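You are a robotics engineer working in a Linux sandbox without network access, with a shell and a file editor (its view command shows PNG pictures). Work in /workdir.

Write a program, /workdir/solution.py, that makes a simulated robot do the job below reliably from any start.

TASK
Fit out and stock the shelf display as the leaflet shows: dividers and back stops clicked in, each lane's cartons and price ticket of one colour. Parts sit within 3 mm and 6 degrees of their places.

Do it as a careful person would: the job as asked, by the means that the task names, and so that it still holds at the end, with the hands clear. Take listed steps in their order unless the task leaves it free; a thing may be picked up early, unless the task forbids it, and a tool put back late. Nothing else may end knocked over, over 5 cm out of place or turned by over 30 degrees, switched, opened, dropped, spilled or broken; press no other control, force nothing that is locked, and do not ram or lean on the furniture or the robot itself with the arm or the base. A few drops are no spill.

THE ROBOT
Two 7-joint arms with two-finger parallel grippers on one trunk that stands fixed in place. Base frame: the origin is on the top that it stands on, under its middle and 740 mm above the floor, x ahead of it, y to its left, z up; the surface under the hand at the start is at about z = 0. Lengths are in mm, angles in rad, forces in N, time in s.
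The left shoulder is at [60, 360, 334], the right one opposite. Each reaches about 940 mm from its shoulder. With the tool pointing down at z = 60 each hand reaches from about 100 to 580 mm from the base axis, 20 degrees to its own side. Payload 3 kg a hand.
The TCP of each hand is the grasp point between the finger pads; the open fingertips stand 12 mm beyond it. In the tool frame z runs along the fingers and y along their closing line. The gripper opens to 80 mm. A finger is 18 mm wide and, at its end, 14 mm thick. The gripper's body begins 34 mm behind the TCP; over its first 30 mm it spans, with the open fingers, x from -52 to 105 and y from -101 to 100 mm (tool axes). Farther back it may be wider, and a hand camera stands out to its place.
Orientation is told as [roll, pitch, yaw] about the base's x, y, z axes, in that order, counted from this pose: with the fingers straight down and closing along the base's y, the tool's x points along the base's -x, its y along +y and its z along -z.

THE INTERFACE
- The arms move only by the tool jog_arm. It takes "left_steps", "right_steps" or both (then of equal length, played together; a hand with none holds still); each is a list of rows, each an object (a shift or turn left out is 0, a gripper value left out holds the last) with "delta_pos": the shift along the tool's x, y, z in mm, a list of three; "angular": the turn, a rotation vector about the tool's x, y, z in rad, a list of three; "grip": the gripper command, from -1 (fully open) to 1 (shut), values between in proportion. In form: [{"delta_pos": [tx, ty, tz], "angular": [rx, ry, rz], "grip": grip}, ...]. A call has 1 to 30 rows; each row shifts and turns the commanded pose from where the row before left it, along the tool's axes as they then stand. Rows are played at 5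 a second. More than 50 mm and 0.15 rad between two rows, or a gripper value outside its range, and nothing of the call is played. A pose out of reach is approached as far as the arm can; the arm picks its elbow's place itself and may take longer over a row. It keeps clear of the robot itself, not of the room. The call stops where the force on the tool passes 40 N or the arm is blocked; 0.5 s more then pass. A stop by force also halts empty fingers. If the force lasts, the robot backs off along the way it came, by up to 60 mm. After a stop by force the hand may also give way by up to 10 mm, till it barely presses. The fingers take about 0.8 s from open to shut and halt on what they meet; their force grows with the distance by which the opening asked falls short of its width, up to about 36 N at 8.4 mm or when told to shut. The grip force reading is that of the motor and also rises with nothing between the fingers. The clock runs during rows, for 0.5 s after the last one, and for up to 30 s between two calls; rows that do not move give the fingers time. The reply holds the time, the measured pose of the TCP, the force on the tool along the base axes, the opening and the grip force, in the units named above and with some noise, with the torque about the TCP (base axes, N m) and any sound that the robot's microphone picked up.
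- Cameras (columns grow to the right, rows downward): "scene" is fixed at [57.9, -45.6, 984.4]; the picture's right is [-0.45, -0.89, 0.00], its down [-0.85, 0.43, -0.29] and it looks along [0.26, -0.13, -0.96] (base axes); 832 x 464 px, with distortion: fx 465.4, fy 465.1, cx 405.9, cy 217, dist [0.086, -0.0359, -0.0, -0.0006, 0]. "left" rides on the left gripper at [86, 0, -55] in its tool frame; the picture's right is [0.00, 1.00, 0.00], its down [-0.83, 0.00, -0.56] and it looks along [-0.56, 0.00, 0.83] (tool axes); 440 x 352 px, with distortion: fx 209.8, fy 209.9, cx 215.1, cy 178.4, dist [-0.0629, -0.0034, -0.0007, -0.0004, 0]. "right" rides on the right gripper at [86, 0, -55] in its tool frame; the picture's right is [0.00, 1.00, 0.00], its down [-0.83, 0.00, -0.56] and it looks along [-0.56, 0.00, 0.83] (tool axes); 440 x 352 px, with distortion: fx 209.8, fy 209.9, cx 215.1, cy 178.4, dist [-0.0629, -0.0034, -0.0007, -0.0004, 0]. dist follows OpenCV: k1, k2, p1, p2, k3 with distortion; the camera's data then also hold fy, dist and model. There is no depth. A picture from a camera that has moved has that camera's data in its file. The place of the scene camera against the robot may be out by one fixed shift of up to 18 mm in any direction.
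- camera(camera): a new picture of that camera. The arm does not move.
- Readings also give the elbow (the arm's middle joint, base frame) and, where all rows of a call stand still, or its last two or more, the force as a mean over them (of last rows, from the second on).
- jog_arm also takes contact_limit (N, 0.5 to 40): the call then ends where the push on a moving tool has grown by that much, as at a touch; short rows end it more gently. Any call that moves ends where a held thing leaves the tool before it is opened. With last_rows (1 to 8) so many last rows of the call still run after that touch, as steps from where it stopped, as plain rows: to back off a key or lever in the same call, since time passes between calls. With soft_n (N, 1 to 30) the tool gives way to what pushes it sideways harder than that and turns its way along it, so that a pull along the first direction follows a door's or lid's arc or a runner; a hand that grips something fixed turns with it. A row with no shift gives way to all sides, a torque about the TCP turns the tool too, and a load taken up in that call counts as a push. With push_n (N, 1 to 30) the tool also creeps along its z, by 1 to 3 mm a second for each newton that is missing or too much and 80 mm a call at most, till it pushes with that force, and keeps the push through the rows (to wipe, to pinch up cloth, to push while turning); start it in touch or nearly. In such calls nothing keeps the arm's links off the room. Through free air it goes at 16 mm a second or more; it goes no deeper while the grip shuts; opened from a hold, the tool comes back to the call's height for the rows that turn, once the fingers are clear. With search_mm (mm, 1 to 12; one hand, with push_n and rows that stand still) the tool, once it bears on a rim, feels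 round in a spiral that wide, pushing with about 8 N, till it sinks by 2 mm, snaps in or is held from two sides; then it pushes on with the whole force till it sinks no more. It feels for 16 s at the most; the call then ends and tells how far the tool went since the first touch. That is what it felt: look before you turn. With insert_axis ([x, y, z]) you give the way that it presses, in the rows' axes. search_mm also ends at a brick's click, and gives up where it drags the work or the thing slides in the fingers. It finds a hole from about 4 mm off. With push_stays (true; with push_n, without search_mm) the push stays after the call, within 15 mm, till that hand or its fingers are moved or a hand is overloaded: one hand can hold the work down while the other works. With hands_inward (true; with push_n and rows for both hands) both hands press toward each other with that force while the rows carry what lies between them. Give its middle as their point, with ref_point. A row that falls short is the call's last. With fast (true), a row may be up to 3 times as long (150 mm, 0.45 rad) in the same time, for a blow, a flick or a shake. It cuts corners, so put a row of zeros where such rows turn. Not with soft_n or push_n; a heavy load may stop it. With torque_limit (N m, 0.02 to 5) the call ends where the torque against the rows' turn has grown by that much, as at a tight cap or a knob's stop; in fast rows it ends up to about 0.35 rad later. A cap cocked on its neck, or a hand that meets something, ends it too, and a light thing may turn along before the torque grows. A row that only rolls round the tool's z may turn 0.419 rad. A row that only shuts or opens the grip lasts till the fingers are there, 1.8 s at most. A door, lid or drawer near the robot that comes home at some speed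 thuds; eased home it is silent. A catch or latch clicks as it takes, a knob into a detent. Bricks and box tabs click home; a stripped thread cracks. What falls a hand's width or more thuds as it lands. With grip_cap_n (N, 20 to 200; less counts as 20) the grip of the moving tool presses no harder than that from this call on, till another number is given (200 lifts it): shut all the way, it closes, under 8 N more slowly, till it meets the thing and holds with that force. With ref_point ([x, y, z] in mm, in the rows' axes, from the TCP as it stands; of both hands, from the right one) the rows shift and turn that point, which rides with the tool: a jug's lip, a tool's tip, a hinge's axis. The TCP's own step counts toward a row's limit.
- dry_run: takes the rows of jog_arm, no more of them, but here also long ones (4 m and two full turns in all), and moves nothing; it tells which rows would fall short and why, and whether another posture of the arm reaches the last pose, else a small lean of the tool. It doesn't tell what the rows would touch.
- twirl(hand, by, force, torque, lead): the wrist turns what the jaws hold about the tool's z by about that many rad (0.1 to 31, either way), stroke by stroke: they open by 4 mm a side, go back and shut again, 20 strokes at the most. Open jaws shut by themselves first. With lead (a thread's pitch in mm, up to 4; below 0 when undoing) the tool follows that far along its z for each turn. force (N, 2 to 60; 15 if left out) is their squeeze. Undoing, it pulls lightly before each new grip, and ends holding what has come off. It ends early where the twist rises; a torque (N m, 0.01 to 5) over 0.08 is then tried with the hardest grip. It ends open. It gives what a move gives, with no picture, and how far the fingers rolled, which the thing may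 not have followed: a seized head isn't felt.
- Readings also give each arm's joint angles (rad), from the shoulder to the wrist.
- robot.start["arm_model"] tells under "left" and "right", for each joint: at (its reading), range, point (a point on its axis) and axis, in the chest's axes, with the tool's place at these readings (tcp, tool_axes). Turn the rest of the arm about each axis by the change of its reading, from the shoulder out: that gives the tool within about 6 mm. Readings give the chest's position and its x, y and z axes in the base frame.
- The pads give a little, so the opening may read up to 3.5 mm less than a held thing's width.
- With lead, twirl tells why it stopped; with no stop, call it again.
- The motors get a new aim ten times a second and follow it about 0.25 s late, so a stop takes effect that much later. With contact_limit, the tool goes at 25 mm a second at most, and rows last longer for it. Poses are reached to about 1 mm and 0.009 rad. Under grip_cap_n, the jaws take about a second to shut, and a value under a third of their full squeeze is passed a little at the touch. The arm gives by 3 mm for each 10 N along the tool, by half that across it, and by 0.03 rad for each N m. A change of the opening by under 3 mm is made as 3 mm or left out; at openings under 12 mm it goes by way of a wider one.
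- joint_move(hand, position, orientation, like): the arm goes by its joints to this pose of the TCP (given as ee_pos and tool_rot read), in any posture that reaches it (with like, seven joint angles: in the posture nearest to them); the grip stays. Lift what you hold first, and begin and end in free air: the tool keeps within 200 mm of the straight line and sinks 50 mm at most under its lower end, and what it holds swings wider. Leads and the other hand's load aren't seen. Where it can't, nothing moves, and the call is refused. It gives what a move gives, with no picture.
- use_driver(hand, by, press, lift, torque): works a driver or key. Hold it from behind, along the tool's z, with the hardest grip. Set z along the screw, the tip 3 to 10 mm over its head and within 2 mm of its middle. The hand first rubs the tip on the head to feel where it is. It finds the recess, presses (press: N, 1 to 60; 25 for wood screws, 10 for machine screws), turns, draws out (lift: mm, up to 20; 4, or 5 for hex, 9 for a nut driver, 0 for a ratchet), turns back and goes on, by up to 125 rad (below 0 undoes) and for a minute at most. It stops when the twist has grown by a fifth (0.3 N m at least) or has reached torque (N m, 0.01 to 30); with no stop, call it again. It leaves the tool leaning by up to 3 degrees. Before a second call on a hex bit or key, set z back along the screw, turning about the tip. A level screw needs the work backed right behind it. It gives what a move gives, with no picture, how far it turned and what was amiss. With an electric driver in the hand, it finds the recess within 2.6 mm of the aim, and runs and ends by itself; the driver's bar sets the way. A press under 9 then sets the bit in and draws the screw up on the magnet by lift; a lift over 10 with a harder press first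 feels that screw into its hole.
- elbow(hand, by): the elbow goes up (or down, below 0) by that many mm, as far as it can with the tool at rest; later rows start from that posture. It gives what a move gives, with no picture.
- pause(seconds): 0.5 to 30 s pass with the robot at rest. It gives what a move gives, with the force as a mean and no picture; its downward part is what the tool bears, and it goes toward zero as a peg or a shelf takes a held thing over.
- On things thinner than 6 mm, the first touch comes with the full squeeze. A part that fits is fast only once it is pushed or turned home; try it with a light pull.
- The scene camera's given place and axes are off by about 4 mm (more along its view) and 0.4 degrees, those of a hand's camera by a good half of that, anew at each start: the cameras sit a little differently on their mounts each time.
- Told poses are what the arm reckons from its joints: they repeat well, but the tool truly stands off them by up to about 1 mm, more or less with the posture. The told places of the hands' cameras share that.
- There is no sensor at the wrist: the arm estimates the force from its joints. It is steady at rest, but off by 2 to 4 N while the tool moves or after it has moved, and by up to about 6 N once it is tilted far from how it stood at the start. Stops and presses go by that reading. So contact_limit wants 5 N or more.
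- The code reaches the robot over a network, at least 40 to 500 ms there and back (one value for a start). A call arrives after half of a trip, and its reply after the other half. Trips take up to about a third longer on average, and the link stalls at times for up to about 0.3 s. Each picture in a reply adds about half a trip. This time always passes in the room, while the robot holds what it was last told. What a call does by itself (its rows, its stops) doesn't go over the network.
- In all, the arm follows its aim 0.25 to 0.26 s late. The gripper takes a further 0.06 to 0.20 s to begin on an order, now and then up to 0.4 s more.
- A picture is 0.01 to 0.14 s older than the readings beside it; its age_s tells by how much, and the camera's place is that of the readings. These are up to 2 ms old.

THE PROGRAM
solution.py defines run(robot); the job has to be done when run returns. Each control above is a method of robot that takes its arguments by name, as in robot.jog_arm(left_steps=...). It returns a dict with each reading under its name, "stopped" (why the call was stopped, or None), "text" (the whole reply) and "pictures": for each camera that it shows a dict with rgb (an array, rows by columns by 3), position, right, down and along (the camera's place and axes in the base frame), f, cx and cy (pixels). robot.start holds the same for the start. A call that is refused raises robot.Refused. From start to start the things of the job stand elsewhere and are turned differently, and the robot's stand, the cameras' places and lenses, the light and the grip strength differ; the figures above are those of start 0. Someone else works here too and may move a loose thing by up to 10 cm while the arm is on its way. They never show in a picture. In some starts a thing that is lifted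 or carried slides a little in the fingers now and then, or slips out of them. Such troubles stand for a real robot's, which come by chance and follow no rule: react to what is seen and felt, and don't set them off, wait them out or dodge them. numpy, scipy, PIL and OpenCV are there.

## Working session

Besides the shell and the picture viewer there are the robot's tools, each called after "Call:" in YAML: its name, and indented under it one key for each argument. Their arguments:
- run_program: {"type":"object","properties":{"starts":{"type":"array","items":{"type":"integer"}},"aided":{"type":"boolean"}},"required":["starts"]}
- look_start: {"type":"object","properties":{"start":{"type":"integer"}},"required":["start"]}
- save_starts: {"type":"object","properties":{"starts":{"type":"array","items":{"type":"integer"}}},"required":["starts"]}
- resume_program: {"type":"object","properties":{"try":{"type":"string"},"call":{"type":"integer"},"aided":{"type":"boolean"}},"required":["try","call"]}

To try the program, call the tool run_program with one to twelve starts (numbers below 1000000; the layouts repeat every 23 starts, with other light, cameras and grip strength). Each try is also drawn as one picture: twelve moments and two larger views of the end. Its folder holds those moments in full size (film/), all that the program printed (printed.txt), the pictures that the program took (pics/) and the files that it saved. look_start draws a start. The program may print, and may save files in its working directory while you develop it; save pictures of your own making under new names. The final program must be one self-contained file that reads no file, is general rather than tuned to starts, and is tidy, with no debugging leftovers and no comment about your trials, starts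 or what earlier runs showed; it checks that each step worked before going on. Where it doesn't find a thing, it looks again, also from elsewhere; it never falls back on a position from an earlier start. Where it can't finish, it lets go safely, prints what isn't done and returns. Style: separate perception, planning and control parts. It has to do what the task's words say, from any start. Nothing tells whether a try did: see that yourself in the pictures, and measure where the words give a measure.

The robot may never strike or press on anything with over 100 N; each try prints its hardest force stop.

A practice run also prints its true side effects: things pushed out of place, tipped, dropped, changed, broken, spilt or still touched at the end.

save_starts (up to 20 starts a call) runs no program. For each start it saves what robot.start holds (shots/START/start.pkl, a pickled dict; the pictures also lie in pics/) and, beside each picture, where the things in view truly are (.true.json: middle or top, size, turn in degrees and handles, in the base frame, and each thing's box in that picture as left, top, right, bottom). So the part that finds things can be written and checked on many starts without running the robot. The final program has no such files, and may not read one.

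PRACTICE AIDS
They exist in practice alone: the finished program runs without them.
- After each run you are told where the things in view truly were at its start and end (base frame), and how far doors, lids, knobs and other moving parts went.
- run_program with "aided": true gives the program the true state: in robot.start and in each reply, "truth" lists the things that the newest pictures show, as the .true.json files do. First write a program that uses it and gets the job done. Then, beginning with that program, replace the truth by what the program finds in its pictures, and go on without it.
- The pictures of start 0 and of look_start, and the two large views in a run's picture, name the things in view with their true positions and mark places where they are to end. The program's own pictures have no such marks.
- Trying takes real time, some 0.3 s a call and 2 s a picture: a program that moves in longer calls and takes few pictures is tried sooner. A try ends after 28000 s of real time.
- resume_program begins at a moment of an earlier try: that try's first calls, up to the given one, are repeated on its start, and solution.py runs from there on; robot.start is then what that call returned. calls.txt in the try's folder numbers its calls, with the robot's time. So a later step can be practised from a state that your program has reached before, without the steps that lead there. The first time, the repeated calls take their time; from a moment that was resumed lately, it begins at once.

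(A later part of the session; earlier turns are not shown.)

Call:
run_program:
  starts: [0,1,2,3,4,5,6,7,8,9]
  aided: true

```text
start 0: the program ran to its end; ended at 1937 s after 1084 calls; force stops 0; side effects: dp cistern0 is still touched; picture: runs/022_start0/film.png
truly, at the start (base frame, mm): display base middle [256.0, -172.0, 14.0], turned -176.0 degrees; front fence middle [263.0, -327.0, 27.0], turned -90.0 degrees; price ticket middle [215.0, -402.0, 23.0], turned -90.0 degrees; descaler carton middle [422.0, -501.0, 40.0], turned 96.0 degrees; descaler carton middle [535.0, -321.0, 40.0], turned -102.0 degrees; front fence middle [263.0, -402.0, 27.0], turned -90.0 degrees; price ticket middle [215.0, -477.0, 23.0], turned -90.0 degrees; drain cleaner carton middle [428.0, -224.0, 40.0], turned 7.0 degrees; drain cleaner carton middle [201.0, -559.0, 40.0], turned -70.0 degrees; front fence middle [263.0, -477.0, 27.0], turned -90.0 degrees; price ticket middle [215.0, -327.0, 23.0], turned -90.0 degrees; cistern block carton middle [454.0, -392.0, 40.0], turned -86.0 degrees; cistern block carton middle [468.0, -310.0, 40.0], turned -168.0 degrees; display header middle [448.0, 77.0, 71.0], turned -104.0 degrees; lane divider middle [314.0, 180.0, 33.0], turned -104.0 degrees; lane divider middle [303.0, 136.0, 33.0], turned -104.0 degrees
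truly, at the end (base frame, mm): display base middle [256.0, -172.0, 14.0], turned -176.0 degrees; price ticket middle [315.0, -80.0, 22.0], turned 3.0 degrees; descaler carton middle [321.0, -165.0, 47.0], turned -176.0 degrees; descaler carton middle [319.0, -129.0, 47.0], turned 4.0 degrees; drain cleaner carton middle [256.0, -171.0, 47.0], turned -176.0 degrees; drain cleaner carton middle [250.0, -133.0, 47.0], turned 4.0 degrees; cistern block carton middle [191.0, -175.0, 212.0], turned 4.0 degrees; cistern block carton middle [187.0, -138.0, 47.0], turned 4.0 degrees; display header middle [262.0, -258.0, 70.0], turned -176.0 degrees; lane divider middle [355.0, -165.0, 32.0], turned -176.0 degrees; lane divider middle [157.0, -178.0, 32.0], turned -176.0 degrees; lane divider middle [289.0, -170.0, 32.0], turned -176.0 degrees; lane divider middle [223.0, -174.0, 32.0], turned -176.0 degrees; back stop middle [258.0, -206.0, 36.0], turned -176.0 degrees; back stop middle [324.0, -201.0, 36.0], turned -176.0 degrees; back stop middle [192.0, -210.0, 36.0], turned -176.0 degrees
CAPPED
real 2261 cpu 157 sim 1937 calls 1081 setbacks 15 open 0

start 1: the program ran to its end; ended at 1744 s after 921 calls; force stops 0; side effects: none; picture: runs/022_start1/film.png
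truly, at the start (base frame, mm): display base middle [350.0, -154.0, 14.0], turned 178.0 degrees; front fence middle [242.0, -364.0, 27.0], turned -102.0 degrees; price ticket middle [180.0, -428.0, 23.0], turned -102.0 degrees; descaler carton middle [466.0, -528.0, 40.0], turned 89.0 degrees; descaler carton middle [469.0, -419.0, 40.0], turned -93.0 degrees; front fence middle [227.0, -438.0, 27.0], turned -102.0 degrees; price ticket middle [165.0, -502.0, 23.0], turned -102.0 degrees; drain cleaner carton middle [384.0, -327.0, 40.0], turned -78.0 degrees; drain cleaner carton middle [401.0, -476.0, 40.0], turned -140.0 degrees; front fence middle [212.0, -511.0, 27.0], turned -102.0 degrees; price ticket middle [194.0, -355.0, 23.0], turned -102.0 degrees; cistern block carton middle [405.0, -402.0, 40.0], turned -90.0 degrees; cistern block carton middle [449.0, -301.0, 40.0], turned -85.0 degrees; display header middle [445.0, 100.0, 71.0], turned -93.0 degrees; lane divider middle [294.0, 178.0, 33.0], turned -93.0 degrees; lane divider middle [291.0, 132.0, 33.0], turned -93.0 degrees
truly, at the end (base frame, mm): display base middle [349.0, -153.0, 14.0], turned 178.0 degrees; front fence middle [351.0, -89.0, 26.0], turned -1.0 degrees; price ticket middle [418.0, -68.0, 22.0], turned -1.0 degrees; descaler carton middle [415.0, -153.0, 47.0], turned 178.0 degrees; descaler carton middle [418.0, -117.0, 47.0], turned -2.0 degrees; front fence middle [286.0, -87.0, 26.0], turned -2.0 degrees; price ticket middle [353.0, -65.0, 22.0], turned -2.0 degrees; drain cleaner carton middle [354.0, -114.0, 47.0], turned -2.0 degrees; drain cleaner carton middle [349.0, -151.0, 47.0], turned -2.0 degrees; front fence middle [417.0, -98.0, 26.0], turned -2.0 degrees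; price ticket middle [287.0, -63.0, 22.0], turned -2.0 degrees; cistern block carton middle [285.0, -111.0, 47.0], turned -2.0 degrees; cistern block carton middle [283.0, -148.0, 47.0], turned -2.0 degrees; display header middle [346.0, -239.0, 70.0], turned 178.0 degrees; lane divider middle [448.0, -157.0, 32.0], turned 178.0 degrees; lane divider middle [382.0, -154.0, 32.0], turned 178.0 degrees
real 2056 cpu 169 sim 1744 calls 912 setbacks 9 open 5

start 2: the program ran to its end; ended at 1805 s after 1033 calls; force stops 0; side effects: pressed on wallx- with the arm or base; picture: runs/022_start2/film.png
truly, at the start (base frame, mm): display base middle [305.0, -140.0, 14.0], turned -90.0 degrees; front fence middle [258.0, -311.0, 27.0], turned -92.0 degrees; price ticket middle [207.0, -384.0, 23.0], turned -92.0 degrees; descaler carton middle [191.0, -566.0, 40.0], turned 161.0 degrees; descaler carton middle [551.0, -387.0, 40.0], turned -96.0 degrees; front fence middle [255.0, -386.0, 27.0], turned -92.0 degrees; price ticket middle [204.0, -459.0, 23.0], turned -92.0 degrees; drain cleaner carton middle [103.0, -233.0, 40.0], turned 90.0 degrees; drain cleaner carton middle [538.0, -499.0, 40.0], turned -13.0 degrees; front fence middle [252.0, -461.0, 27.0], turned -92.0 degrees; price ticket middle [210.0, -310.0, 23.0], turned -92.0 degrees; cistern block carton middle [404.0, -384.0, 40.0], turned -172.0 degrees; cistern block carton middle [441.0, -315.0, 40.0], turned 176.0 degrees; display header middle [386.0, 161.0, 71.0], turned -87.0 degrees; lane divider middle [228.0, 222.0, 33.0], turned -87.0 degrees; lane divider middle [230.0, 176.0, 33.0], turned -87.0 degrees
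truly, at the end (base frame, mm): display base middle [304.0, -140.0, 14.0], turned -90.0 degrees; front fence middle [240.0, -140.0, 26.0], turned -91.0 degrees; price ticket middle [216.0, -74.0, 22.0], turned 90.0 degrees; descaler carton middle [265.0, -74.0, 47.0], turned 90.0 degrees; descaler carton middle [302.0, -74.0, 47.0], turned 90.0 degrees; front fence middle [241.0, -74.0, 26.0], turned 90.0 degrees; price ticket middle [216.0, -139.0, 22.0], turned 90.0 degrees; drain cleaner carton middle [265.0, -138.0, 47.0], turned -90.0 degrees; drain cleaner carton middle [302.0, -139.0, 47.0], turned 90.0 degrees; front fence middle [240.0, -206.0, 26.0], turned 90.0 degrees; price ticket middle [216.0, -205.0, 22.0], turned -90.0 degrees; cistern block carton middle [263.0, -207.0, 47.0], turned 89.0 degrees; cistern block carton middle [302.0, -206.0, 47.0], turned -90.0 degrees; display header middle [467.0, 141.0, 15.0], turned -107.0 degrees; lane divider middle [305.0, -41.0, 32.0], turned -90.0 degrees; lane divider middle [304.0, -107.0, 32.0], turned -90.0 degrees
real 2128 cpu 146 sim 1804 calls 1028 setbacks 14 open 2

start 3: the program ran to its end; ended at 1710 s after 956 calls; force stops 0; side effects: none; picture: runs/022_start3/film.png
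truly, at the start (base frame, mm): display base middle [328.0, -41.0, 14.0], turned -19.0 degrees; front fence middle [222.0, -231.0, 27.0], turned -87.0 degrees; price ticket middle [178.0, -308.0, 23.0], turned -87.0 degrees; descaler carton middle [547.0, -380.0, 40.0], turned -105.0 degrees; descaler carton middle [525.0, -303.0, 40.0], turned -62.0 degrees; front fence middle [226.0, -306.0, 27.0], turned -87.0 degrees; price ticket middle [182.0, -383.0, 23.0], turned -87.0 degrees; drain cleaner carton middle [128.0, -53.0, 40.0], turned 53.0 degrees; drain cleaner carton middle [261.0, -516.0, 40.0], turned -4.0 degrees; front fence middle [230.0, -381.0, 27.0], turned -87.0 degrees; price ticket middle [174.0, -233.0, 23.0], turned -87.0 degrees; cistern block carton middle [410.0, -320.0, 40.0], turned -120.0 degrees; cistern block carton middle [402.0, -239.0, 40.0], turned -75.0 degrees; display header middle [428.0, 253.0, 71.0], turned -85.0 degrees; lane divider middle [267.0, 307.0, 33.0], turned -85.0 degrees; lane divider middle [271.0, 262.0, 33.0], turned -85.0 degrees
truly, at the end (base frame, mm): display base middle [326.0, -40.0, 14.0], turned -20.0 degrees; front fence middle [304.0, -100.0, 26.0], turned -20.0 degrees; price ticket middle [234.0, -100.0, 22.0], turned 160.0 degrees; descaler carton middle [250.0, -55.0, 47.0], turned 159.0 degrees; descaler carton middle [264.0, -20.0, 47.0], turned 160.0 degrees; front fence middle [242.0, -78.0, 26.0], turned -20.0 degrees; price ticket middle [296.0, -122.0, 22.0], turned 160.0 degrees; drain cleaner carton middle [326.0, -43.0, 47.0], turned -20.0 degrees; drain cleaner carton middle [310.0, -78.0, 47.0], turned -21.0 degrees; front fence middle [366.0, -123.0, 26.0], turned 159.0 degrees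; price ticket middle [358.0, -145.0, 22.0], turned 160.0 degrees; cistern block carton middle [387.0, -66.0, 47.0], turned 160.0 degrees; cistern block carton middle [375.0, -100.0, 47.0], turned 160.0 degrees; display header middle [356.0, 41.0, 70.0], turned -20.0 degrees; lane divider middle [234.0, -6.0, 32.0], turned -20.0 degrees; lane divider middle [295.0, -29.0, 32.0], turned -20.0 degrees
real 2052 cpu 149 sim 1710 calls 954 setbacks 12 open 2

start 4: the program ran to its end; ended at 1684 s after 862 calls; force stops 0; side effects: none; picture: runs/022_start4/film.png
truly, at the start (base frame, mm): display base middle [357.0, -345.0, 14.0], turned 13.0 degrees; front fence middle [193.0, -533.0, 27.0], turned -103.0 degrees; price ticket middle [129.0, -595.0, 23.0], turned -103.0 degrees; descaler carton middle [403.0, -752.0, 40.0], turned -125.0 degrees; descaler carton middle [538.0, -618.0, 40.0], turned -121.0 degrees; front fence middle [176.0, -606.0, 27.0], turned -103.0 degrees; price ticket middle [112.0, -668.0, 23.0], turned -103.0 degrees; drain cleaner carton middle [407.0, -516.0, 40.0], turned -83.0 degrees; drain cleaner carton middle [346.0, -673.0, 40.0], turned 77.0 degrees; front fence middle [159.0, -679.0, 27.0], turned -103.0 degrees; price ticket middle [146.0, -522.0, 23.0], turned -103.0 degrees; cistern block carton middle [413.0, -648.0, 40.0], turned -101.0 degrees; cistern block carton middle [495.0, -536.0, 40.0], turned -79.0 degrees; display header middle [446.0, -40.0, 71.0], turned -86.0 degrees; lane divider middle [286.0, 17.0, 33.0], turned -86.0 degrees; lane divider middle [290.0, -29.0, 33.0], turned -86.0 degrees
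truly, at the end (base frame, mm): display base middle [357.0, -345.0, 14.0], turned 13.0 degrees; front fence middle [436.0, -392.0, 26.0], turned 13.0 degrees; price ticket middle [313.0, -446.0, 22.0], turned -167.0 degrees; descaler carton middle [301.0, -397.0, 47.0], turned -166.0 degrees; descaler carton middle [293.0, -362.0, 47.0], turned -166.0 degrees; front fence middle [308.0, -422.0, 26.0], turned 13.0 degrees; price ticket middle [377.0, -431.0, 22.0], turned 13.0 degrees; drain cleaner carton middle [358.0, -347.0, 47.0], turned -167.0 degrees; drain cleaner carton middle [366.0, -383.0, 47.0], turned 13.0 degrees; front fence middle [372.0, -407.0, 26.0], turned -167.0 degrees; price ticket middle [441.0, -416.0, 22.0], turned -167.0 degrees; cistern block carton middle [423.0, -333.0, 47.0], turned -167.0 degrees; cistern block carton middle [432.0, -368.0, 47.0], turned 13.0 degrees; display header middle [338.0, -261.0, 70.0], turned 13.0 degrees; lane divider middle [325.0, -352.0, 32.0], turned 13.0 degrees; lane divider middle [261.0, -367.0, 32.0], turned 13.0 degrees
real 2137 cpu 165 sim 1684 calls 858 setbacks 9 open 1

start 5: the program ran to its end; ended at 1613 s after 895 calls; force stops 1, the hardest at 40 N; side effects: none; picture: runs/022_start5/film.png
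truly, at the start (base frame, mm): display base middle [219.0, -160.0, 14.0], turned 87.0 degrees; front fence middle [232.0, -359.0, 27.0], turned -91.0 degrees; price ticket middle [183.0, -433.0, 23.0], turned -91.0 degrees; descaler carton middle [402.0, -562.0, 40.0], turned -78.0 degrees; descaler carton middle [411.0, -482.0, 40.0], turned -90.0 degrees; front fence middle [231.0, -433.0, 27.0], turned -91.0 degrees; price ticket middle [182.0, -508.0, 23.0], turned -91.0 degrees; drain cleaner carton middle [458.0, -34.0, 40.0], turned -113.0 degrees; drain cleaner carton middle [593.0, -528.0, 40.0], turned 19.0 degrees; front fence middle [230.0, -508.0, 27.0], turned -91.0 degrees; price ticket middle [184.0, -358.0, 23.0], turned -91.0 degrees; cistern block carton middle [430.0, -302.0, 40.0], turned -116.0 degrees; cistern block carton middle [376.0, -8.0, 40.0], turned 27.0 degrees; display header middle [361.0, 165.0, 71.0], turned -86.0 degrees; lane divider middle [201.0, 222.0, 33.0], turned -86.0 degrees; lane divider middle [204.0, 176.0, 33.0], turned -86.0 degrees
truly, at the end (base frame, mm): display base middle [238.0, -142.0, 14.0], turned 87.0 degrees; front fence middle [292.0, -148.0, 16.0], turned -93.0 degrees; price ticket middle [346.0, -208.0, 5.0], turned -96.0 degrees; descaler carton middle [237.0, -207.0, 47.0], turned -93.0 degrees; descaler carton middle [275.0, -210.0, 47.0], turned -93.0 degrees; front fence middle [305.0, -78.0, 26.0], turned -92.0 degrees; price ticket middle [326.0, -145.0, 22.0], turned -93.0 degrees; drain cleaner carton middle [238.0, -138.0, 47.0], turned -93.0 degrees; drain cleaner carton middle [271.0, -147.0, 56.0], turned 87.0 degrees; front fence middle [298.0, -211.0, 26.0], turned -92.0 degrees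; price ticket middle [184.0, -358.0, 23.0], turned -91.0 degrees; cistern block carton middle [243.0, -76.0, 47.0], turned -93.0 degrees; cistern block carton middle [279.0, -77.0, 47.0], turned 87.0 degrees; display header middle [361.0, 165.0, 71.0], turned -86.0 degrees; lane divider middle [242.0, -43.0, 32.0], turned 87.0 degrees; lane divider middle [239.0, -109.0, 32.0], turned 87.0 degrees
CAPPED
real 1851 cpu 163 sim 1613 calls 892 setbacks 15 open 0

start 6: the program ran to its end; ended at 1111 s after 583 calls; force stops 0; side effects: none; picture: runs/022_start6/film.png
truly, at the start (base frame, mm): display base middle [305.0, -140.0, 14.0], turned -90.0 degrees; front fence middle [266.0, -314.0, 27.0], turned -87.0 degrees; price ticket middle [222.0, -391.0, 23.0], turned -87.0 degrees; descaler carton middle [551.0, -402.0, 40.0], turned -69.0 degrees; front fence middle [270.0, -389.0, 27.0], turned -87.0 degrees; price ticket middle [225.0, -466.0, 23.0], turned -87.0 degrees; drain cleaner carton middle [460.0, -273.0, 40.0], turned -88.0 degrees; drain cleaner carton middle [453.0, -591.0, 40.0], turned 147.0 degrees; front fence middle [273.0, -463.0, 27.0], turned -87.0 degrees; price ticket middle [218.0, -316.0, 23.0], turned -87.0 degrees; cistern block carton middle [465.0, -366.0, 40.0], turned -108.0 degrees; cistern block carton middle [461.0, -148.0, 40.0], turned 168.0 degrees; display header middle [390.0, 154.0, 71.0], turned -92.0 degrees; lane divider middle [238.0, 229.0, 33.0], turned -92.0 degrees; lane divider middle [236.0, 183.0, 33.0], turned -92.0 degrees; lane divider middle [234.0, 137.0, 33.0], turned -92.0 degrees
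truly, at the end (base frame, mm): display base middle [305.0, -140.0, 14.0], turned -90.0 degrees; front fence middle [240.0, -141.0, 26.0], turned -90.0 degrees; price ticket middle [222.0, -391.0, 23.0], turned -87.0 degrees; descaler carton middle [78.0, -534.0, 40.0], turned -145.0 degrees; descaler carton middle [302.0, -74.0, 47.0], turned 90.0 degrees; front fence middle [241.0, -74.0, 26.0], turned -90.0 degrees; price ticket middle [225.0, -466.0, 23.0], turned -87.0 degrees; drain cleaner carton middle [303.0, -140.0, 47.0], turned 90.0 degrees; drain cleaner carton middle [265.0, -139.0, 47.0], turned 91.0 degrees; front fence middle [241.0, -207.0, 26.0], turned -90.0 degrees; price ticket middle [218.0, -316.0, 23.0], turned -87.0 degrees; cistern block carton middle [465.0, -366.0, 40.0], turned -108.0 degrees; cistern block carton middle [302.0, -206.0, 47.0], turned -90.0 degrees; display header middle [390.0, 154.0, 71.0], turned -92.0 degrees; lane divider middle [304.0, -41.0, 32.0], turned -90.0 degrees; lane divider middle [305.0, -107.0, 32.0], turned -90.0 degrees
CAPPED
real 1417 cpu 156 sim 1111 calls 583 setbacks 15 open 0

start 7: the program ran to its end; ended at 1792 s after 985 calls; force stops 0; side effects: none; picture: runs/022_start7/film.png
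truly, at the start (base frame, mm): display base middle [305.0, -140.0, 14.0], turned -90.0 degrees; front fence middle [250.0, -332.0, 27.0], turned -89.0 degrees; price ticket middle [204.0, -408.0, 23.0], turned -89.0 degrees; descaler carton middle [446.0, -533.0, 40.0], turned 143.0 degrees; descaler carton middle [506.0, -326.0, 40.0], turned 177.0 degrees; front fence middle [252.0, -407.0, 27.0], turned -89.0 degrees; price ticket middle [206.0, -483.0, 23.0], turned -89.0 degrees; drain cleaner carton middle [139.0, -162.0, 40.0], turned -104.0 degrees; drain cleaner carton middle [459.0, -457.0, 40.0], turned 71.0 degrees; front fence middle [254.0, -482.0, 27.0], turned -89.0 degrees; price ticket middle [202.0, -333.0, 23.0], turned -89.0 degrees; cistern block carton middle [393.0, -348.0, 40.0], turned 99.0 degrees; cistern block carton middle [477.0, -262.0, 40.0], turned 110.0 degrees; display header middle [381.0, 165.0, 71.0], turned -82.0 degrees; lane divider middle [218.0, 213.0, 33.0], turned -82.0 degrees; lane divider middle [224.0, 168.0, 33.0], turned -82.0 degrees
truly, at the end (base frame, mm): display base middle [304.0, -140.0, 14.0], turned -90.0 degrees; front fence middle [240.0, -140.0, 26.0], turned 90.0 degrees; price ticket middle [216.0, -75.0, 22.0], turned 89.0 degrees; descaler carton middle [302.0, -74.0, 47.0], turned -90.0 degrees; descaler carton middle [265.0, -74.0, 47.0], turned -90.0 degrees; front fence middle [240.0, -206.0, 26.0], turned -90.0 degrees; price ticket middle [216.0, -140.0, 22.0], turned 90.0 degrees; drain cleaner carton middle [302.0, -140.0, 47.0], turned 90.0 degrees; drain cleaner carton middle [264.0, -138.0, 47.0], turned -90.0 degrees; front fence middle [240.0, -74.0, 26.0], turned -90.0 degrees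; price ticket middle [216.0, -206.0, 22.0], turned -90.0 degrees; cistern block carton middle [301.0, -207.0, 47.0], turned -90.0 degrees; cistern block carton middle [264.0, -207.0, 47.0], turned -90.0 degrees; display header middle [389.0, -136.0, 69.0], turned -90.0 degrees; lane divider middle [304.0, -41.0, 32.0], turned -90.0 degrees; lane divider middle [304.0, -107.0, 32.0], turned -90.0 degrees
real 2403 cpu 449 sim 1792 calls 984 setbacks 4 open 13

start 8: the program ran to its end; ended at 1690 s after 989 calls; force stops 2, the hardest at 40 N; side effects: none; picture: runs/022_start8/film.png
truly, at the start (base frame, mm): display base middle [305.0, -240.0, 14.0], turned -90.0 degrees; front fence middle [211.0, -439.0, 27.0], turned -86.0 degrees; price ticket middle [168.0, -517.0, 23.0], turned -86.0 degrees; descaler carton middle [544.0, -505.0, 40.0], turned -124.0 degrees; descaler carton middle [590.0, -404.0, 40.0], turned -70.0 degrees; front fence middle [216.0, -514.0, 27.0], turned -86.0 degrees; price ticket middle [174.0, -592.0, 23.0], turned -86.0 degrees; drain cleaner carton middle [80.0, -203.0, 40.0], turned 99.0 degrees; drain cleaner carton middle [272.0, -666.0, 40.0], turned -3.0 degrees; front fence middle [222.0, -589.0, 27.0], turned -86.0 degrees; price ticket middle [163.0, -442.0, 23.0], turned -86.0 degrees; cistern block carton middle [393.0, -410.0, 40.0], turned -59.0 degrees; cistern block carton middle [472.0, -473.0, 40.0], turned -119.0 degrees; display header middle [369.0, 24.0, 71.0], turned -85.0 degrees; lane divider middle [209.0, 79.0, 33.0], turned -85.0 degrees; lane divider middle [213.0, 34.0, 33.0], turned -85.0 degrees
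truly, at the end (base frame, mm): display base middle [336.0, -231.0, 14.0], turned -89.0 degrees; front fence middle [273.0, -298.0, 26.0], turned -89.0 degrees; price ticket middle [168.0, -517.0, 23.0], turned -86.0 degrees; descaler carton middle [332.0, -164.0, 47.0], turned 91.0 degrees; descaler carton middle [295.0, -166.0, 47.0], turned 91.0 degrees; front fence middle [271.0, -165.0, 26.0], turned 91.0 degrees; price ticket middle [173.0, -592.0, 23.0], turned -86.0 degrees; drain cleaner carton middle [297.0, -232.0, 47.0], turned -89.0 degrees; drain cleaner carton middle [334.0, -230.0, 47.0], turned -89.0 degrees; front fence middle [272.0, -231.0, 26.0], turned 91.0 degrees; price ticket middle [163.0, -442.0, 23.0], turned -86.0 degrees; cistern block carton middle [334.0, -296.0, 47.0], turned 91.0 degrees; cistern block carton middle [471.0, -472.0, 40.0], turned -119.0 degrees; display header middle [369.0, 24.0, 71.0], turned -85.0 degrees; lane divider middle [337.0, -329.0, 32.0], turned -89.0 degrees; lane divider middle [334.0, -132.0, 32.0], turned -89.0 degrees
CAPPED
real 1961 cpu 210 sim 1690 calls 971 setbacks 15 open 0

start 9: the program ran to its end; ended at 1738 s after 884 calls; force stops 0; side effects: dp ticket1 is still touched; picture: runs/022_start9/film.png
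truly, at the start (base frame, mm): display base middle [305.0, -340.0, 14.0], turned -90.0 degrees; front fence middle [156.0, -530.0, 27.0], turned -77.0 degrees; price ticket middle [127.0, -614.0, 23.0], turned -77.0 degrees; descaler carton middle [418.0, -787.0, 40.0], turned -89.0 degrees; descaler carton middle [551.0, -569.0, 40.0], turned -103.0 degrees; front fence middle [173.0, -603.0, 27.0], turned -77.0 degrees; price ticket middle [144.0, -687.0, 23.0], turned -77.0 degrees; drain cleaner carton middle [342.0, -534.0, 40.0], turned -152.0 degrees; drain cleaner carton middle [569.0, -745.0, 40.0], turned -147.0 degrees; front fence middle [191.0, -676.0, 27.0], turned -77.0 degrees; price ticket middle [109.0, -541.0, 23.0], turned -77.0 degrees; cistern block carton middle [482.0, -607.0, 40.0], turned -94.0 degrees; cistern block carton middle [471.0, -514.0, 40.0], turned -145.0 degrees; display header middle [393.0, -43.0, 71.0], turned -90.0 degrees; lane divider middle [238.0, 27.0, 33.0], turned -90.0 degrees; lane divider middle [238.0, -19.0, 33.0], turned -90.0 degrees
truly, at the end (base frame, mm): display base middle [338.0, -340.0, 14.0], turned -91.0 degrees; front fence middle [273.0, -409.0, 31.0], turned -90.0 degrees; price ticket middle [127.0, -615.0, 23.0], turned -77.0 degrees; descaler carton middle [299.0, -275.0, 47.0], turned -90.0 degrees; descaler carton middle [336.0, -274.0, 47.0], turned 89.0 degrees; front fence middle [275.0, -274.0, 26.0], turned 89.0 degrees; price ticket middle [192.0, -675.0, 188.0], turned -77.0 degrees; drain cleaner carton middle [298.0, -338.0, 47.0], turned -91.0 degrees; drain cleaner carton middle [335.0, -339.0, 47.0], turned 89.0 degrees; front fence middle [274.0, -340.0, 26.0], turned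 -91.0 degrees; price ticket middle [109.0, -542.0, 23.0], turned -77.0 degrees; cistern block carton middle [297.0, -406.0, 47.0], turned 90.0 degrees; cistern block carton middle [334.0, -407.0, 47.0], turned 89.0 degrees; display header middle [393.0, -43.0, 71.0], turned -90.0 degrees; lane divider middle [339.0, -241.0, 32.0], turned -91.0 degrees; lane divider middle [338.0, -307.0, 32.0], turned -91.0 degrees
CAPPED
real 2052 cpu 152 sim 1737 calls 875 setbacks 15 open 0
```

```bash
cd /workdir; for s in 0 1 3; do echo "== $s"; python3 dev/tr.py 22 $s | grep -E '\*\*|HELD|J\(| S' | cut -c1-215; done
```

```text
== 0
187 back stop (326,-402) >(323,-201) c1.4 l lw4<15 g3.9 **thing has moved
   221 re **thing has moved
267 orange carton (200,-559) >(160,-17) rest c4.1 r rw50<45 g49.1 **thing has moved
   313 re **thing has moved
   331 re J([166.1 -22.8 62.2] [-0.8 -0.3 1] row 5 (right hand): touch ["stopped in row 5 (right hand): the force on t) **right hand was stopped on its way down
369 back stop (295,-549) >(192,-210) HANDOVER c8.6 r lw4<0 g35.9 J([418 60.8 260.8] [-1 0.2 1] row 4 (left hand): touch ["stopped in row 4 (left hand): the force on the tool) **left hand missed the back stop HELD[-0
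699 orange carton (158,-17) >(253,-133) c2.3 l lw50<0 **thing has moved
712 orange carton (159,-17) >(253,-133) c2.4 l lw50<8 **thing has moved
725 orange carton (159,-17) >(253,-134) c1.8 l lw50<8 g49.1 V-0.7,-3.7,0,0,0,-1m0.40 **orange carton is not seen to stand as it was put
983 green carton (453,-392) >(189,-174) c5.3 r rw50<15 g48.6 **green carton needs another way down
   1003 re T0.4,0.5,57.2 **green carton did not go home
   1013 re T-0.1,0.1,57.1 **green carton did not go home
   1024 re T0,-1.2,57 **green carton did not go home
1052 green carton (445,-197) >(190,-177) c3.5 l lw50<15 g48.4 T-0,-0.8,57.9 **green carton did not go home
== 1
150 back stop (304,-377) >(348,-187) c1.7 l lw4<0 g3.4 T0.3,0.1,4.5 S2 P0.9 P-0.3! V2.5,-0.1,0,0,0,0.5m0.45
224 back stop (256,-438) >(282,-185) HANDOVER c11.4 r lw4<0 g36.0 g3.4 HELD[-0.1,0.1,1.3,-0.3,-1.7,0.0] T0.4,0.7,0.7 P0.2 P-0.3 P-1! V-0.8,-0.6,0,0,0,-0.1m0.43
288 fence (242,-364) >(350,-89) c4.1 l lw44<15 g43.2 HELD[0.2,0.4,1.4,0.0,-2.4,-0.1] **fence needs another way down
320 fence (212,-511) >(417,-91) c7.7 r rw44<8 g43.2 HELD[0.4,-0.5,-0.0,0.2,7.0,-0.1] **fence needs another way down
   348 re T0.2,0.4,0.9 V2.4,-1.2,0,0,0,0.4m0.29 **fence is not seen to stand as it was put
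615 orange ticket (165,-501) >(352,-64) c7.4 r rw48<14 g47.4 **thing has moved
   653 re **thing has moved
763 green ticket (195,-354) >(286,-62) c3.9 l lw48<30 g47.5 HELD[0.2,0.1,0.7,-0.0,-2.8,-0.0] **green ticket needs another way down
   785 re HELD[-0.3,-0.2,-0.8,0.0,2.6,0.0] T0.7,-0.5,6.4 S0.3 V0.2,0.3,0,0,0,-0.2m0.54
801 header (443,101) >(346,-238) c0.8 l lw4<0 g4.0 **header needs another way down
   818 re T-0.6,-0.5,20 S15.6 P-0.6 V-0.3,3.4,0,0,0,0.2m0.74 **header is not seen to stand as it was put
853 fence (286,-86) >(285,-86) c5.2 l lw44<30 g42.8 HELD[0.4,0.6,1.1,-0.3,-4.1,0.0] **fence needs another way down
   876 re T0,-0.6,9.4 S-2.3 V-0.2,1.2,0,0,0,0.7m0.88
== 3
119 divider (279,169) >(420,-75) c3.0 r rw7<15 g6.9 T-0.2,-0.1,7.6 S-0.1! V-0.1,0.4,0,0,0,-0.4m0.92
344 fence (229,-380) >(368,-124) c5.6 l lw44<15 g43.0 **thing has moved
   377 re **thing has moved
   400 re **fence needs another way down
421 fence (246,-84) >(243,-79) c1.3 l lw3<0 **fence needs another grasp
425 fence (243,-80) >(243,-79) c1.2 l lw3<0 g2.3 T0.2,0.4,8.2 S0.3 V-2,2.3,0,0,0,-1.4m0.77 **fence is not seen to stand as it was put
462 orange carton (127,-54) >(325,-44) c1.7 l lw50<0 **thing has moved
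776 green ticket (173,-233) >(358,-144) c3.8 l lw48<22 g47.6 T0,0.1,6.5 S-0.7 V-0.3,0,0,0,0,0.4m0.48
806 header (427,252) >(356,40) c1.1 l lw4<0 g3.9 **header needs another way down
   824 re T0.3,-0.2,19.4 S19.1 S19 **header did not go home
   837 re T0.2,-0.5,18.9 S-1.2 V-0.4,4,0,0,0,2.1m0.39 **header is not seen to stand as it was put
859 header (357,42) >(355,41) c0.6 r rw4<0 g3.9 **header needs another way down
   877 re T-0.1,0.8,20 S-0.2 V-0.1,4.3,0,0,0,0.1m0.78 **header is not seen to stand as it was put
942 orange ticket (295,-125) >(296,-122) c2.9 l lw48<14 **orange ticket needs another grasp
```

```bash
cd /workdir; wc -l src/*.py; ls dev; ls -d tries/* 2>/dev/null | tail -5; ls
```

```text
   212 src/a_geometry.py
   138 src/b_robot.py
   322 src/c_edges.py
   188 src/d_models.py
   225 src/e_finding.py
   159 src/e_workplace.py
   145 src/e_zwatch.py
   150 src/f_motion.py
   191 src/g_grasps.py
   227 src/g_routes.py
   130 src/g_tasks.py
    95 src/h_rig.py
   116 src/i_arms.py
   268 src/k_handler.py
   109 src/l_job.py
  2675 total
alarms.py
build.sh
cam.py
dry.py
embed.py
expA.py
expB.py
expC.py
feas.py
fing.py
geo.pkl
geo.py
heldset.py
hook.py
jumps.py
k0.py
kin.py
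lay
load.py
map.py
mock.py
p16.py
p17.py
p18.py
p19.py
p20.py
probe2.py
probe_lib.py
survey0.py
survey1.py
t1.py
t2.py
t3.py
tr.py
trace.py
tx.sh
view.py
why.py
__pycache__
dev
pics
runs
shots
solution.py
src
start0
```

```bash
cd /workdir; cat src/k_handler.py src/l_job.py
```

```text
# =============================================================================
# CONTROL: taking, passing on and leaving parts
# =============================================================================

TOUCH = 8.0  # N
GENTLE_GRIP, FULL_GRIP = 20, 200


class Handler:
    """Handles the parts, looking before each step and checking after it."""

    def __init__(self, arms, watch):
        self.arms, self.watch, self.rig, self.place = arms, watch, arms.rig, arms.place
        self.way_down = {}
        self.alarms = 0

    def carry(self, carry):
        part, take = carry.source.part, carry.take
        self._grip(carry.source, take, functools.partial(self._locate, part))
        held = squared(inverse(self.rig.tool(take.hand)) @ part.pose, take.grasp)
        self.arms.hold = Hold(part, take.hand, held, take.grasp, carry.target)
        self.place.parts.remove(part)
        self._lift()
        if carry.handover:
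            self._pass_on(carry.handover, carry.leave)
        self.leave(carry.target, carry.leave)

    def drag(self, carry, poses):
        """Slides the base through the poses."""
        def locate(views, doubt):
            return self._locate_base(views[-1], doubt) @ carry.source.on_base

        hand, start = carry.take.hand, poses[0]
        self._grip(carry.source, carry.take, locate)
        grip = inverse(start) @ self.rig.aim[hand]
        self.rig.jog(hand, *[where @ grip for where in poses[1:]], step=3)
        self.rig.jog(hand, rest=3, soft_n=3)
        self.place.move_base(self.rig.tool(hand) @ inverse(grip))
        self.rig.set_fingers(hand, carry.leave.opening)
        self.way_down[hand] = carry.leave.tools
        self.withdraw()
        self._locate_base(self.arms.look(hand), 8.0)

    def leave(self, station, access):
        """Puts the held part down, or into its socket or clip."""
        hold, hand = self.arms.hold, access.hand
        hold.tries += 1
        self._arrive(access)
        where = self._look_to_leave(station, 6.0)
        if np.any(np.array(apart(where @ inverse(hold.pose), access.tools[-1])) > (3.0, 0.04)):
            raise Setback(f"the {hold.part.name} needs another way down")
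        tools = moved_along(access.tools, where @ inverse(hold.pose))
        upper, lower = cut_at_hover(tools, hand_boxes(hold.grasp.width) + hold.boxes(), self.place.things(), 6.5)
        self._come_down(hand, upper)
        where = self._look_to_leave(station, 2.5)
        tools = moved_along(upper[-1:] + lower, where @ inverse(hold.pose))
        if not self._insert(tools, station):
            hold.part.mishaps[hand, hold.grasp] += 1
            raise Setback(f"the {hold.part.name} did not go home")
        self.rig.set_fingers(hand, access.opening)
        self.arms.hold = None
        self.place.note(hold.part, shifted(where, (station.where[2, 3] - where[2, 3]) * Z), station.seat)
        self.withdraw(upper[-1][2, 3])
        self._check_left(hold.part, self.arms.look(hand))
        self.withdraw()
        self.alarms = 0

    def let_go(self):
        """Lowers the held part till it touches something, and lets go of it."""
        hold, start = self.arms.hold, self.rig.aim[self.arms.hold.hand]
        self.way_down[hold.hand] = [start]
        self.rig.jog(hold.hand, shifted(start, -self.arms.load().corners()[..., 2].min() * Z), step=5, contact_limit=TOUCH)
        self.rig.set_fingers(hold.hand, hold.grasp.width + 2 * TAKING_PLAY)
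        self._drop_hold("had to be let go")

    def withdraw(self, height=np.inf):
        """Takes each hand back up the way it came, at first straight up; it stays below `height` if that is given."""
        for hand, tools in list(self.way_down.items()):
            here = self.rig.aim[hand]
            above = [tool for tool in tools[::-1] if here[2, 3] + 2 < tool[2, 3] <= height + 0.1]
            if above:
                first = shifted(here, min(above[0][2, 3] - here[2, 3], 25) * Z)
                self.rig.jog(hand, first, step=5, contact_limit=25)
                self.rig.jog(hand, *above)
            if height == np.inf:
                del self.way_down[hand]

    def check_hold(self):
        """Notes it if the held part has slipped out."""
        hold = self.arms.hold
        if hold and not self._is_gripping(hold.hand, hold.grasp):
            self._drop_hold("slipped out of the fingers")

    def _drop_hold(self, why):
        hold, self.arms.hold = self.arms.hold, None
        hold.part.pose = self.rig.tool(hold.hand) @ hold.pose
        self.place.lose(hold.part)
        raise Setback(f"the {hold.part.name} {why}", hold.part.middle())

    def _is_gripping(self, hand, grasp):
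        return max(grasp.width - 4.0, 1.0) < self.rig.opening(hand) < grasp.width + 2.5

    def _arrive(self, access):
        hand = access.hand
        self.arms.park(other_hand(hand))
        effort = np.linalg.norm((access.joints - self.rig.joints(hand)) * JOINT_SWEEP, axis=1) / 4000
        self.arms.go(hand, access.joints[np.argmin(access.costs + effort)])

    def _come_down(self, hand, tools):
        self.way_down[hand] = tools
        if not self.rig.jog(hand, *tools[1:], step=5, contact_limit=1.5 * TOUCH):
            raise Setback(f"the {hand} hand was stopped on its way down", self.rig.tool(hand)[:3, 3])

    def _lower(self, hand, tools):
        """Follows the poses in short stages that make up for the arm's lag; tells whether nothing was touched."""
        return all(self.rig.jog(hand, self.rig.corrected(hand, tool), step=4, contact_limit=TOUCH)
                   for tool in spaced(tools, 14))

    def _locate(self, part, views, doubt):
        """A part's pose by all these pictures, if the newest still shows it there."""
        if self.watch.locate(part, views[-1:], doubt).is_below(0.28):
            raise Setback(f"the {part.name} is not seen where it was", part.middle())
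        part.pose = self.watch.locate(part, views, doubt).pose
        return part.pose

    def _locate_base(self, view, doubt):
        where = self.watch.locate_base([view], doubt)
        if where is None:
            raise Setback("the base is not seen where it was", self.place.base[:3, 3])
        return where

    def _check_surroundings(self, view, where):
        """Asks for a new look if something near the work has moved, but not over and over for the same step."""
        spots = self.watch.surprises(view, where[:3, 3]) if self.alarms < 2 else []
        if spots:
            self.alarms += 1
            raise Setback("something has moved", spots[0])

    def _grip(self, station, access, locate):
        """Goes down to a thing, locating it on the way, and shuts the fingers on it."""
        hand, part = access.hand, station.part
        self.rig.set_fingers(hand, access.opening, grip_cap_n=GENTLE_GRIP if part.kind in (CARTON, TICKET) else FULL_GRIP)
        part.mishaps[hand, access.grasp] += 1
        self._arrive(access)
        views = [self.arms.look(hand)]
        goal = locate(views, 5.0) @ access.grasp.tool
        self._check_surroundings(views[0], station.where)
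        if np.any(np.array(apart(goal, access.tools[-1])) > (4.0, 0.08)):
            raise Setback(f"the {part.name} needs another grasp")
        upper, lower = cut_at_hover(moved_along(access.tools, goal), hand_boxes(access.opening), self.place.things(), 8.5)
        self._come_down(hand, upper)
        views.append(self.arms.look(hand))
        goal = locate(views, 3.0) @ access.grasp.tool
        self._check_surroundings(views[1], station.where)
        self._lower(hand, moved_along(upper[-1:] + lower, goal))
        reached = apart(self.rig.tool(hand), goal)[0] < 3.5
        if reached:
            self.rig.set_fingers(hand, 0)
        if not (reached and self._is_gripping(hand, access.grasp)):
            self.rig.set_fingers(hand, access.opening)
            raise Setback(f"the fingers missed the {part.name}", part.middle())
        part.mishaps[hand, access.grasp] -= 1

    def _lift(self):
        hold = self.arms.hold
        free = self.rig.jog(hold.hand, shifted(self.rig.aim[hold.hand], 12 * Z), step=3, contact_limit=2 * TOUCH)
        self.check_hold()
        if not free:
            self.rig.set_fingers(hold.hand, hold.grasp.width + 2 * TAKING_PLAY)
            self.arms.hold = None
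            self.place.note(hold.part, hold.part.pose)
            hold.part.mishaps[hold.hand, hold.grasp] += 1
            raise Setback(f"the {hold.part.name} does not come free", hold.part.middle())
        self.withdraw()
        self.check_hold()

    def _pass_on(self, handover, access):
        hold, grasp = self.arms.hold, access.grasp
        giver, taker = hold.hand, access.hand
        self.arms.go(giver, handover.giver)
        self.check_hold()
        hold.pose = self.watch.locate_held(hold.part, hold.pose, self.rig.look(giver))
        if handover_room(hold.true_grasp(), grasp) < 3:
            raise Setback(f"the {hold.part.name} cannot be passed on as it is held")
        self.rig.set_fingers(taker, grasp.width + 14, grip_cap_n=GENTLE_GRIP)
        self.arms.go(taker, handover.taker)
        stand_off = self.rig.aim[taker]
        where = self.rig.tool(giver) @ hold.pose
        for back in (STAND_OFF, 28):
            self.rig.jog(taker, backed(where @ grasp.tool, back), step=4, contact_limit=TOUCH)
            giving = hand_boxes(hold.grasp.width).at(self.rig.tool(giver))
            where = self.watch.locate_offered(hold.part, where, self.rig.look(taker), giving)
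        reached = self._lower(taker, [backed(where @ grasp.tool, back) for back in (28, 0)])
        if reached:
            self.rig.set_fingers(taker, 0, grip_cap_n=GENTLE_GRIP if hold.part.kind in (CARTON, TICKET) else FULL_GRIP)
        if not (reached and self._is_gripping(taker, grasp)):
            self.rig.set_fingers(taker, grasp.width + 14)
            self.rig.jog(taker, stand_off, step=5)
            hold.part.mishaps[giver, hold.grasp] += 1
            raise Setback(f"the {taker} hand missed the {hold.part.name}")
        self.rig.set_fingers(giver, hold.grasp.width + 14)
        self.arms.hold = Hold(hold.part, taker, squared(inverse(self.rig.tool(taker)) @ where, grasp), grasp, hold.target)
        self.rig.jog(giver, backed(self.rig.aim[giver], STAND_OFF), step=5, contact_limit=2 * TOUCH)
        self.check_hold()

    def _look_to_leave(self, station, doubt):
        """Where a picture shows the held part's place; how the part is held is measured anew."""
        hold = self.arms.hold
        self.check_hold()
        view = self.rig.look(hold.hand)
        hold.pose = self.watch.locate_held(hold.part, hold.pose, view)
        view = view.without(self.arms.load().grown(1.0))
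        where = station.where if station.on_base is None else self._locate_base(view, doubt) @ station.on_base
        self._check_surroundings(view, where)
        return where

    def _insert(self, tools, station):
        """Lowers the held part along the tool poses and presses it home; tells whether it got there."""
        hand, goal, snaps = self.arms.hold.hand, tools[-1], self.rig.snaps
        clicks = bool(station.seat) and station.part.kind.clicks

        def height():
            return self.rig.tool(hand)[2, 3] - goal[2, 3]

        def is_home():
            return self.rig.snaps > snaps if clicks else height() < 1.3

        over = [shifted(goal, (station.rim + lift) * Z) for lift in (4.5, 1.5)]
        if self._lower(hand, [tool for tool in tools if tool[2, 3] > over[0][2, 3]] + over):
            self.rig.jog(hand, self.rig.corrected(hand, shifted(goal, -2 * Z)), step=2, contact_limit=TOUCH)
        for force in ((10, 18, 28) if clicks else (8, 10)) if station.rim else ():
            if not is_home() and height() < station.rim + 1.5:
                search = {"search_mm": 3} if height() > station.rim - 2.5 else {}
                self.rig.jog(hand, rest=10, push_n=force, insert_axis=(-goal[2, :3]).tolist(), **search)
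        self.check_hold()
        return is_home() or height() < (0.7 if clicks else 1.3 if station.rim else 3.0)

    def _check_left(self, part, view):
        """Makes sure that a part has stayed where it was put."""
        found = self.watch.locate(part, [view], 3.5)
        if found.is_below(0.25) or differ(part.kind, part.pose, found.pose, 2.6, 0.09):
            raise Setback(f"the {part.name} is not seen to stand as it was put", part.middle())


def squared(held, grasp):
    """A part's pose in the tool's frame once the pads have turned it square and centred it."""
    k = np.abs(held[1, :3]).argmax()
    sine = np.cross(held[:3, k] * np.sign(held[1, k]), Y)
    held = pose(turn=rot_of(unit(sine) * np.arcsin(np.linalg.norm(sine)))) @ held
    return shifted(held, -apply(held, grasp.tool[:3, 3])[1] * Y)


def moved_along(tools, goal):
    """The tool poses, all shifted and turned on the spot as the last one is to reach the goal."""
    shift, turn = goal[:3, 3] - tools[-1][:3, 3], goal[:3, :3] @ tools[-1][:3, :3].T
    return [pose(tool[:3, 3] + shift, turn @ tool[:3, :3]) for tool in tools]


def cut_at_hover(tools, body, things, room):
    """A way down in two parts, cut where the body first comes within `room` of the things."""
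    for k, ends in enumerate(zip(tools, tools[1:]), 1):
        chain = spaced(ends, 3)
        for hover, tool in zip(chain, chain[1:]):
            if body.at(tool).gap(things) < room:
                return tools[:k] + [hover], tools[k:]
    return tools, tools[-1:]


# =============================================================================
# THE JOB
# =============================================================================

MOST_SETBACKS = 10  # for each of the leaflet's steps
MOST_DRAGS = 4


class Job:
    def __init__(self, robot):
        self.rig, self.place = Rig(robot), Workplace()
        self.arms, self.watch = Arms(self.rig, self.place), Watch(self.place)
        self.handler = Handler(self.arms, self.watch)
        self.first_views = [self.rig.view(hand, robot.start["pictures"][hand]) for hand in HANDS]
        self.drags = 0

    def run(self):
        self.survey()
        self.assemble()

    def assemble(self):
        for _ in range(2):
            for k, step in enumerate(STEPS):
                self.fill(step, [seat for later in STEPS[k + 1:] for seat in later])
            self.inspect()
            if not self.place.open_seats(SEATS):
                break
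        for hand in HANDS:
            self.arms.park(hand)
        for seat in self.place.open_seats(SEATS):
            print(f"Not done: the {seat.kind.name} at {seat.pose[:2, 3]} on the base.")

    def survey(self):
        rig, place, views = self.rig, self.place, self.first_views
        self._calibrate(views, {view.hand: rough_mount(view, rig.told_mount[view.hand]) for view in views}, [])
        place.note_walls(views)
        for hand in HANDS:
            self.arms.rise(hand, TALLEST + 50)
        for first, last in ((950, 190), (1080, 310)):
            views += self.arms.sweep(place.right + np.linspace(first, last, 4))
            place.note_walls(views)
            missing = place.read_survey(views)
            if not missing:
                break
        self._calibrate(views, rig.mount, place.marks())
        place.read_survey(views)

    def _calibrate(self, views, mounts, marks):
        self.rig.mount = calibrate(views, mounts, marks, self.place.things() if marks else Boxes())
        for view in views:
            view.mount_at(self.rig.mount[view.hand])

    def fill(self, step, later_seats):
        place, setbacks, rescuing = self.place, 0, True
        for _ in range(6 * len(step) + MOST_SETBACKS):
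            seats = place.open_seats(step)
            if self.arms.hold:
                way = way_to_leave(place, self.arms.hold) if self.arms.hold.tries < 10 else None
                done = self.attempt(self.handler.leave, *way) if way else self.attempt(self.handler.let_go)
            elif not seats or setbacks >= MOST_SETBACKS:
                return
            elif self.drags < MOST_DRAGS and (drag := base_drag(place)):
                self.drags += 1
                done = self.attempt(self.handler.drag, *drag)
            else:
                carry = rescuing and early_carry(place, seats, later_seats)
                rescuing = bool(carry)
                carry = carry or next_carry(place, seats)
                if carry is None:
                    return
                done = self.attempt(self.handler.carry, carry)
            setbacks += not done

    def attempt(self, action, *arguments):
        """Tries an action; after a setback the hands draw back and the cameras look again."""
        try:
            action(*arguments)
            return True
        except Setback as setback:
            print(setback)
            point = setback.point
        for _ in range(3):
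            try:
                self.handler.check_hold()
                self.handler.withdraw()
                if point is not None:
                    self.look_again(point)
                break
            except Setback as setback:
                print(setback)
                point = point if setback.point is None else setback.point
        return False

    def look_again(self, point):
        place, point = self.place, np.array([*point[:2], 30.0])
        views = self.arms.look_round(point, 290, (0.0, 2.1, -2.1))
        self.watch.update(views, point)
        if place.lost:
            views += self.arms.sweep(place.right + np.linspace(950, 190, 4))
            self.watch.update(views, point)

    def inspect(self):
        self.look_again(self.place.base[:3, 3])


def run(robot):
    Job(robot).run()
```

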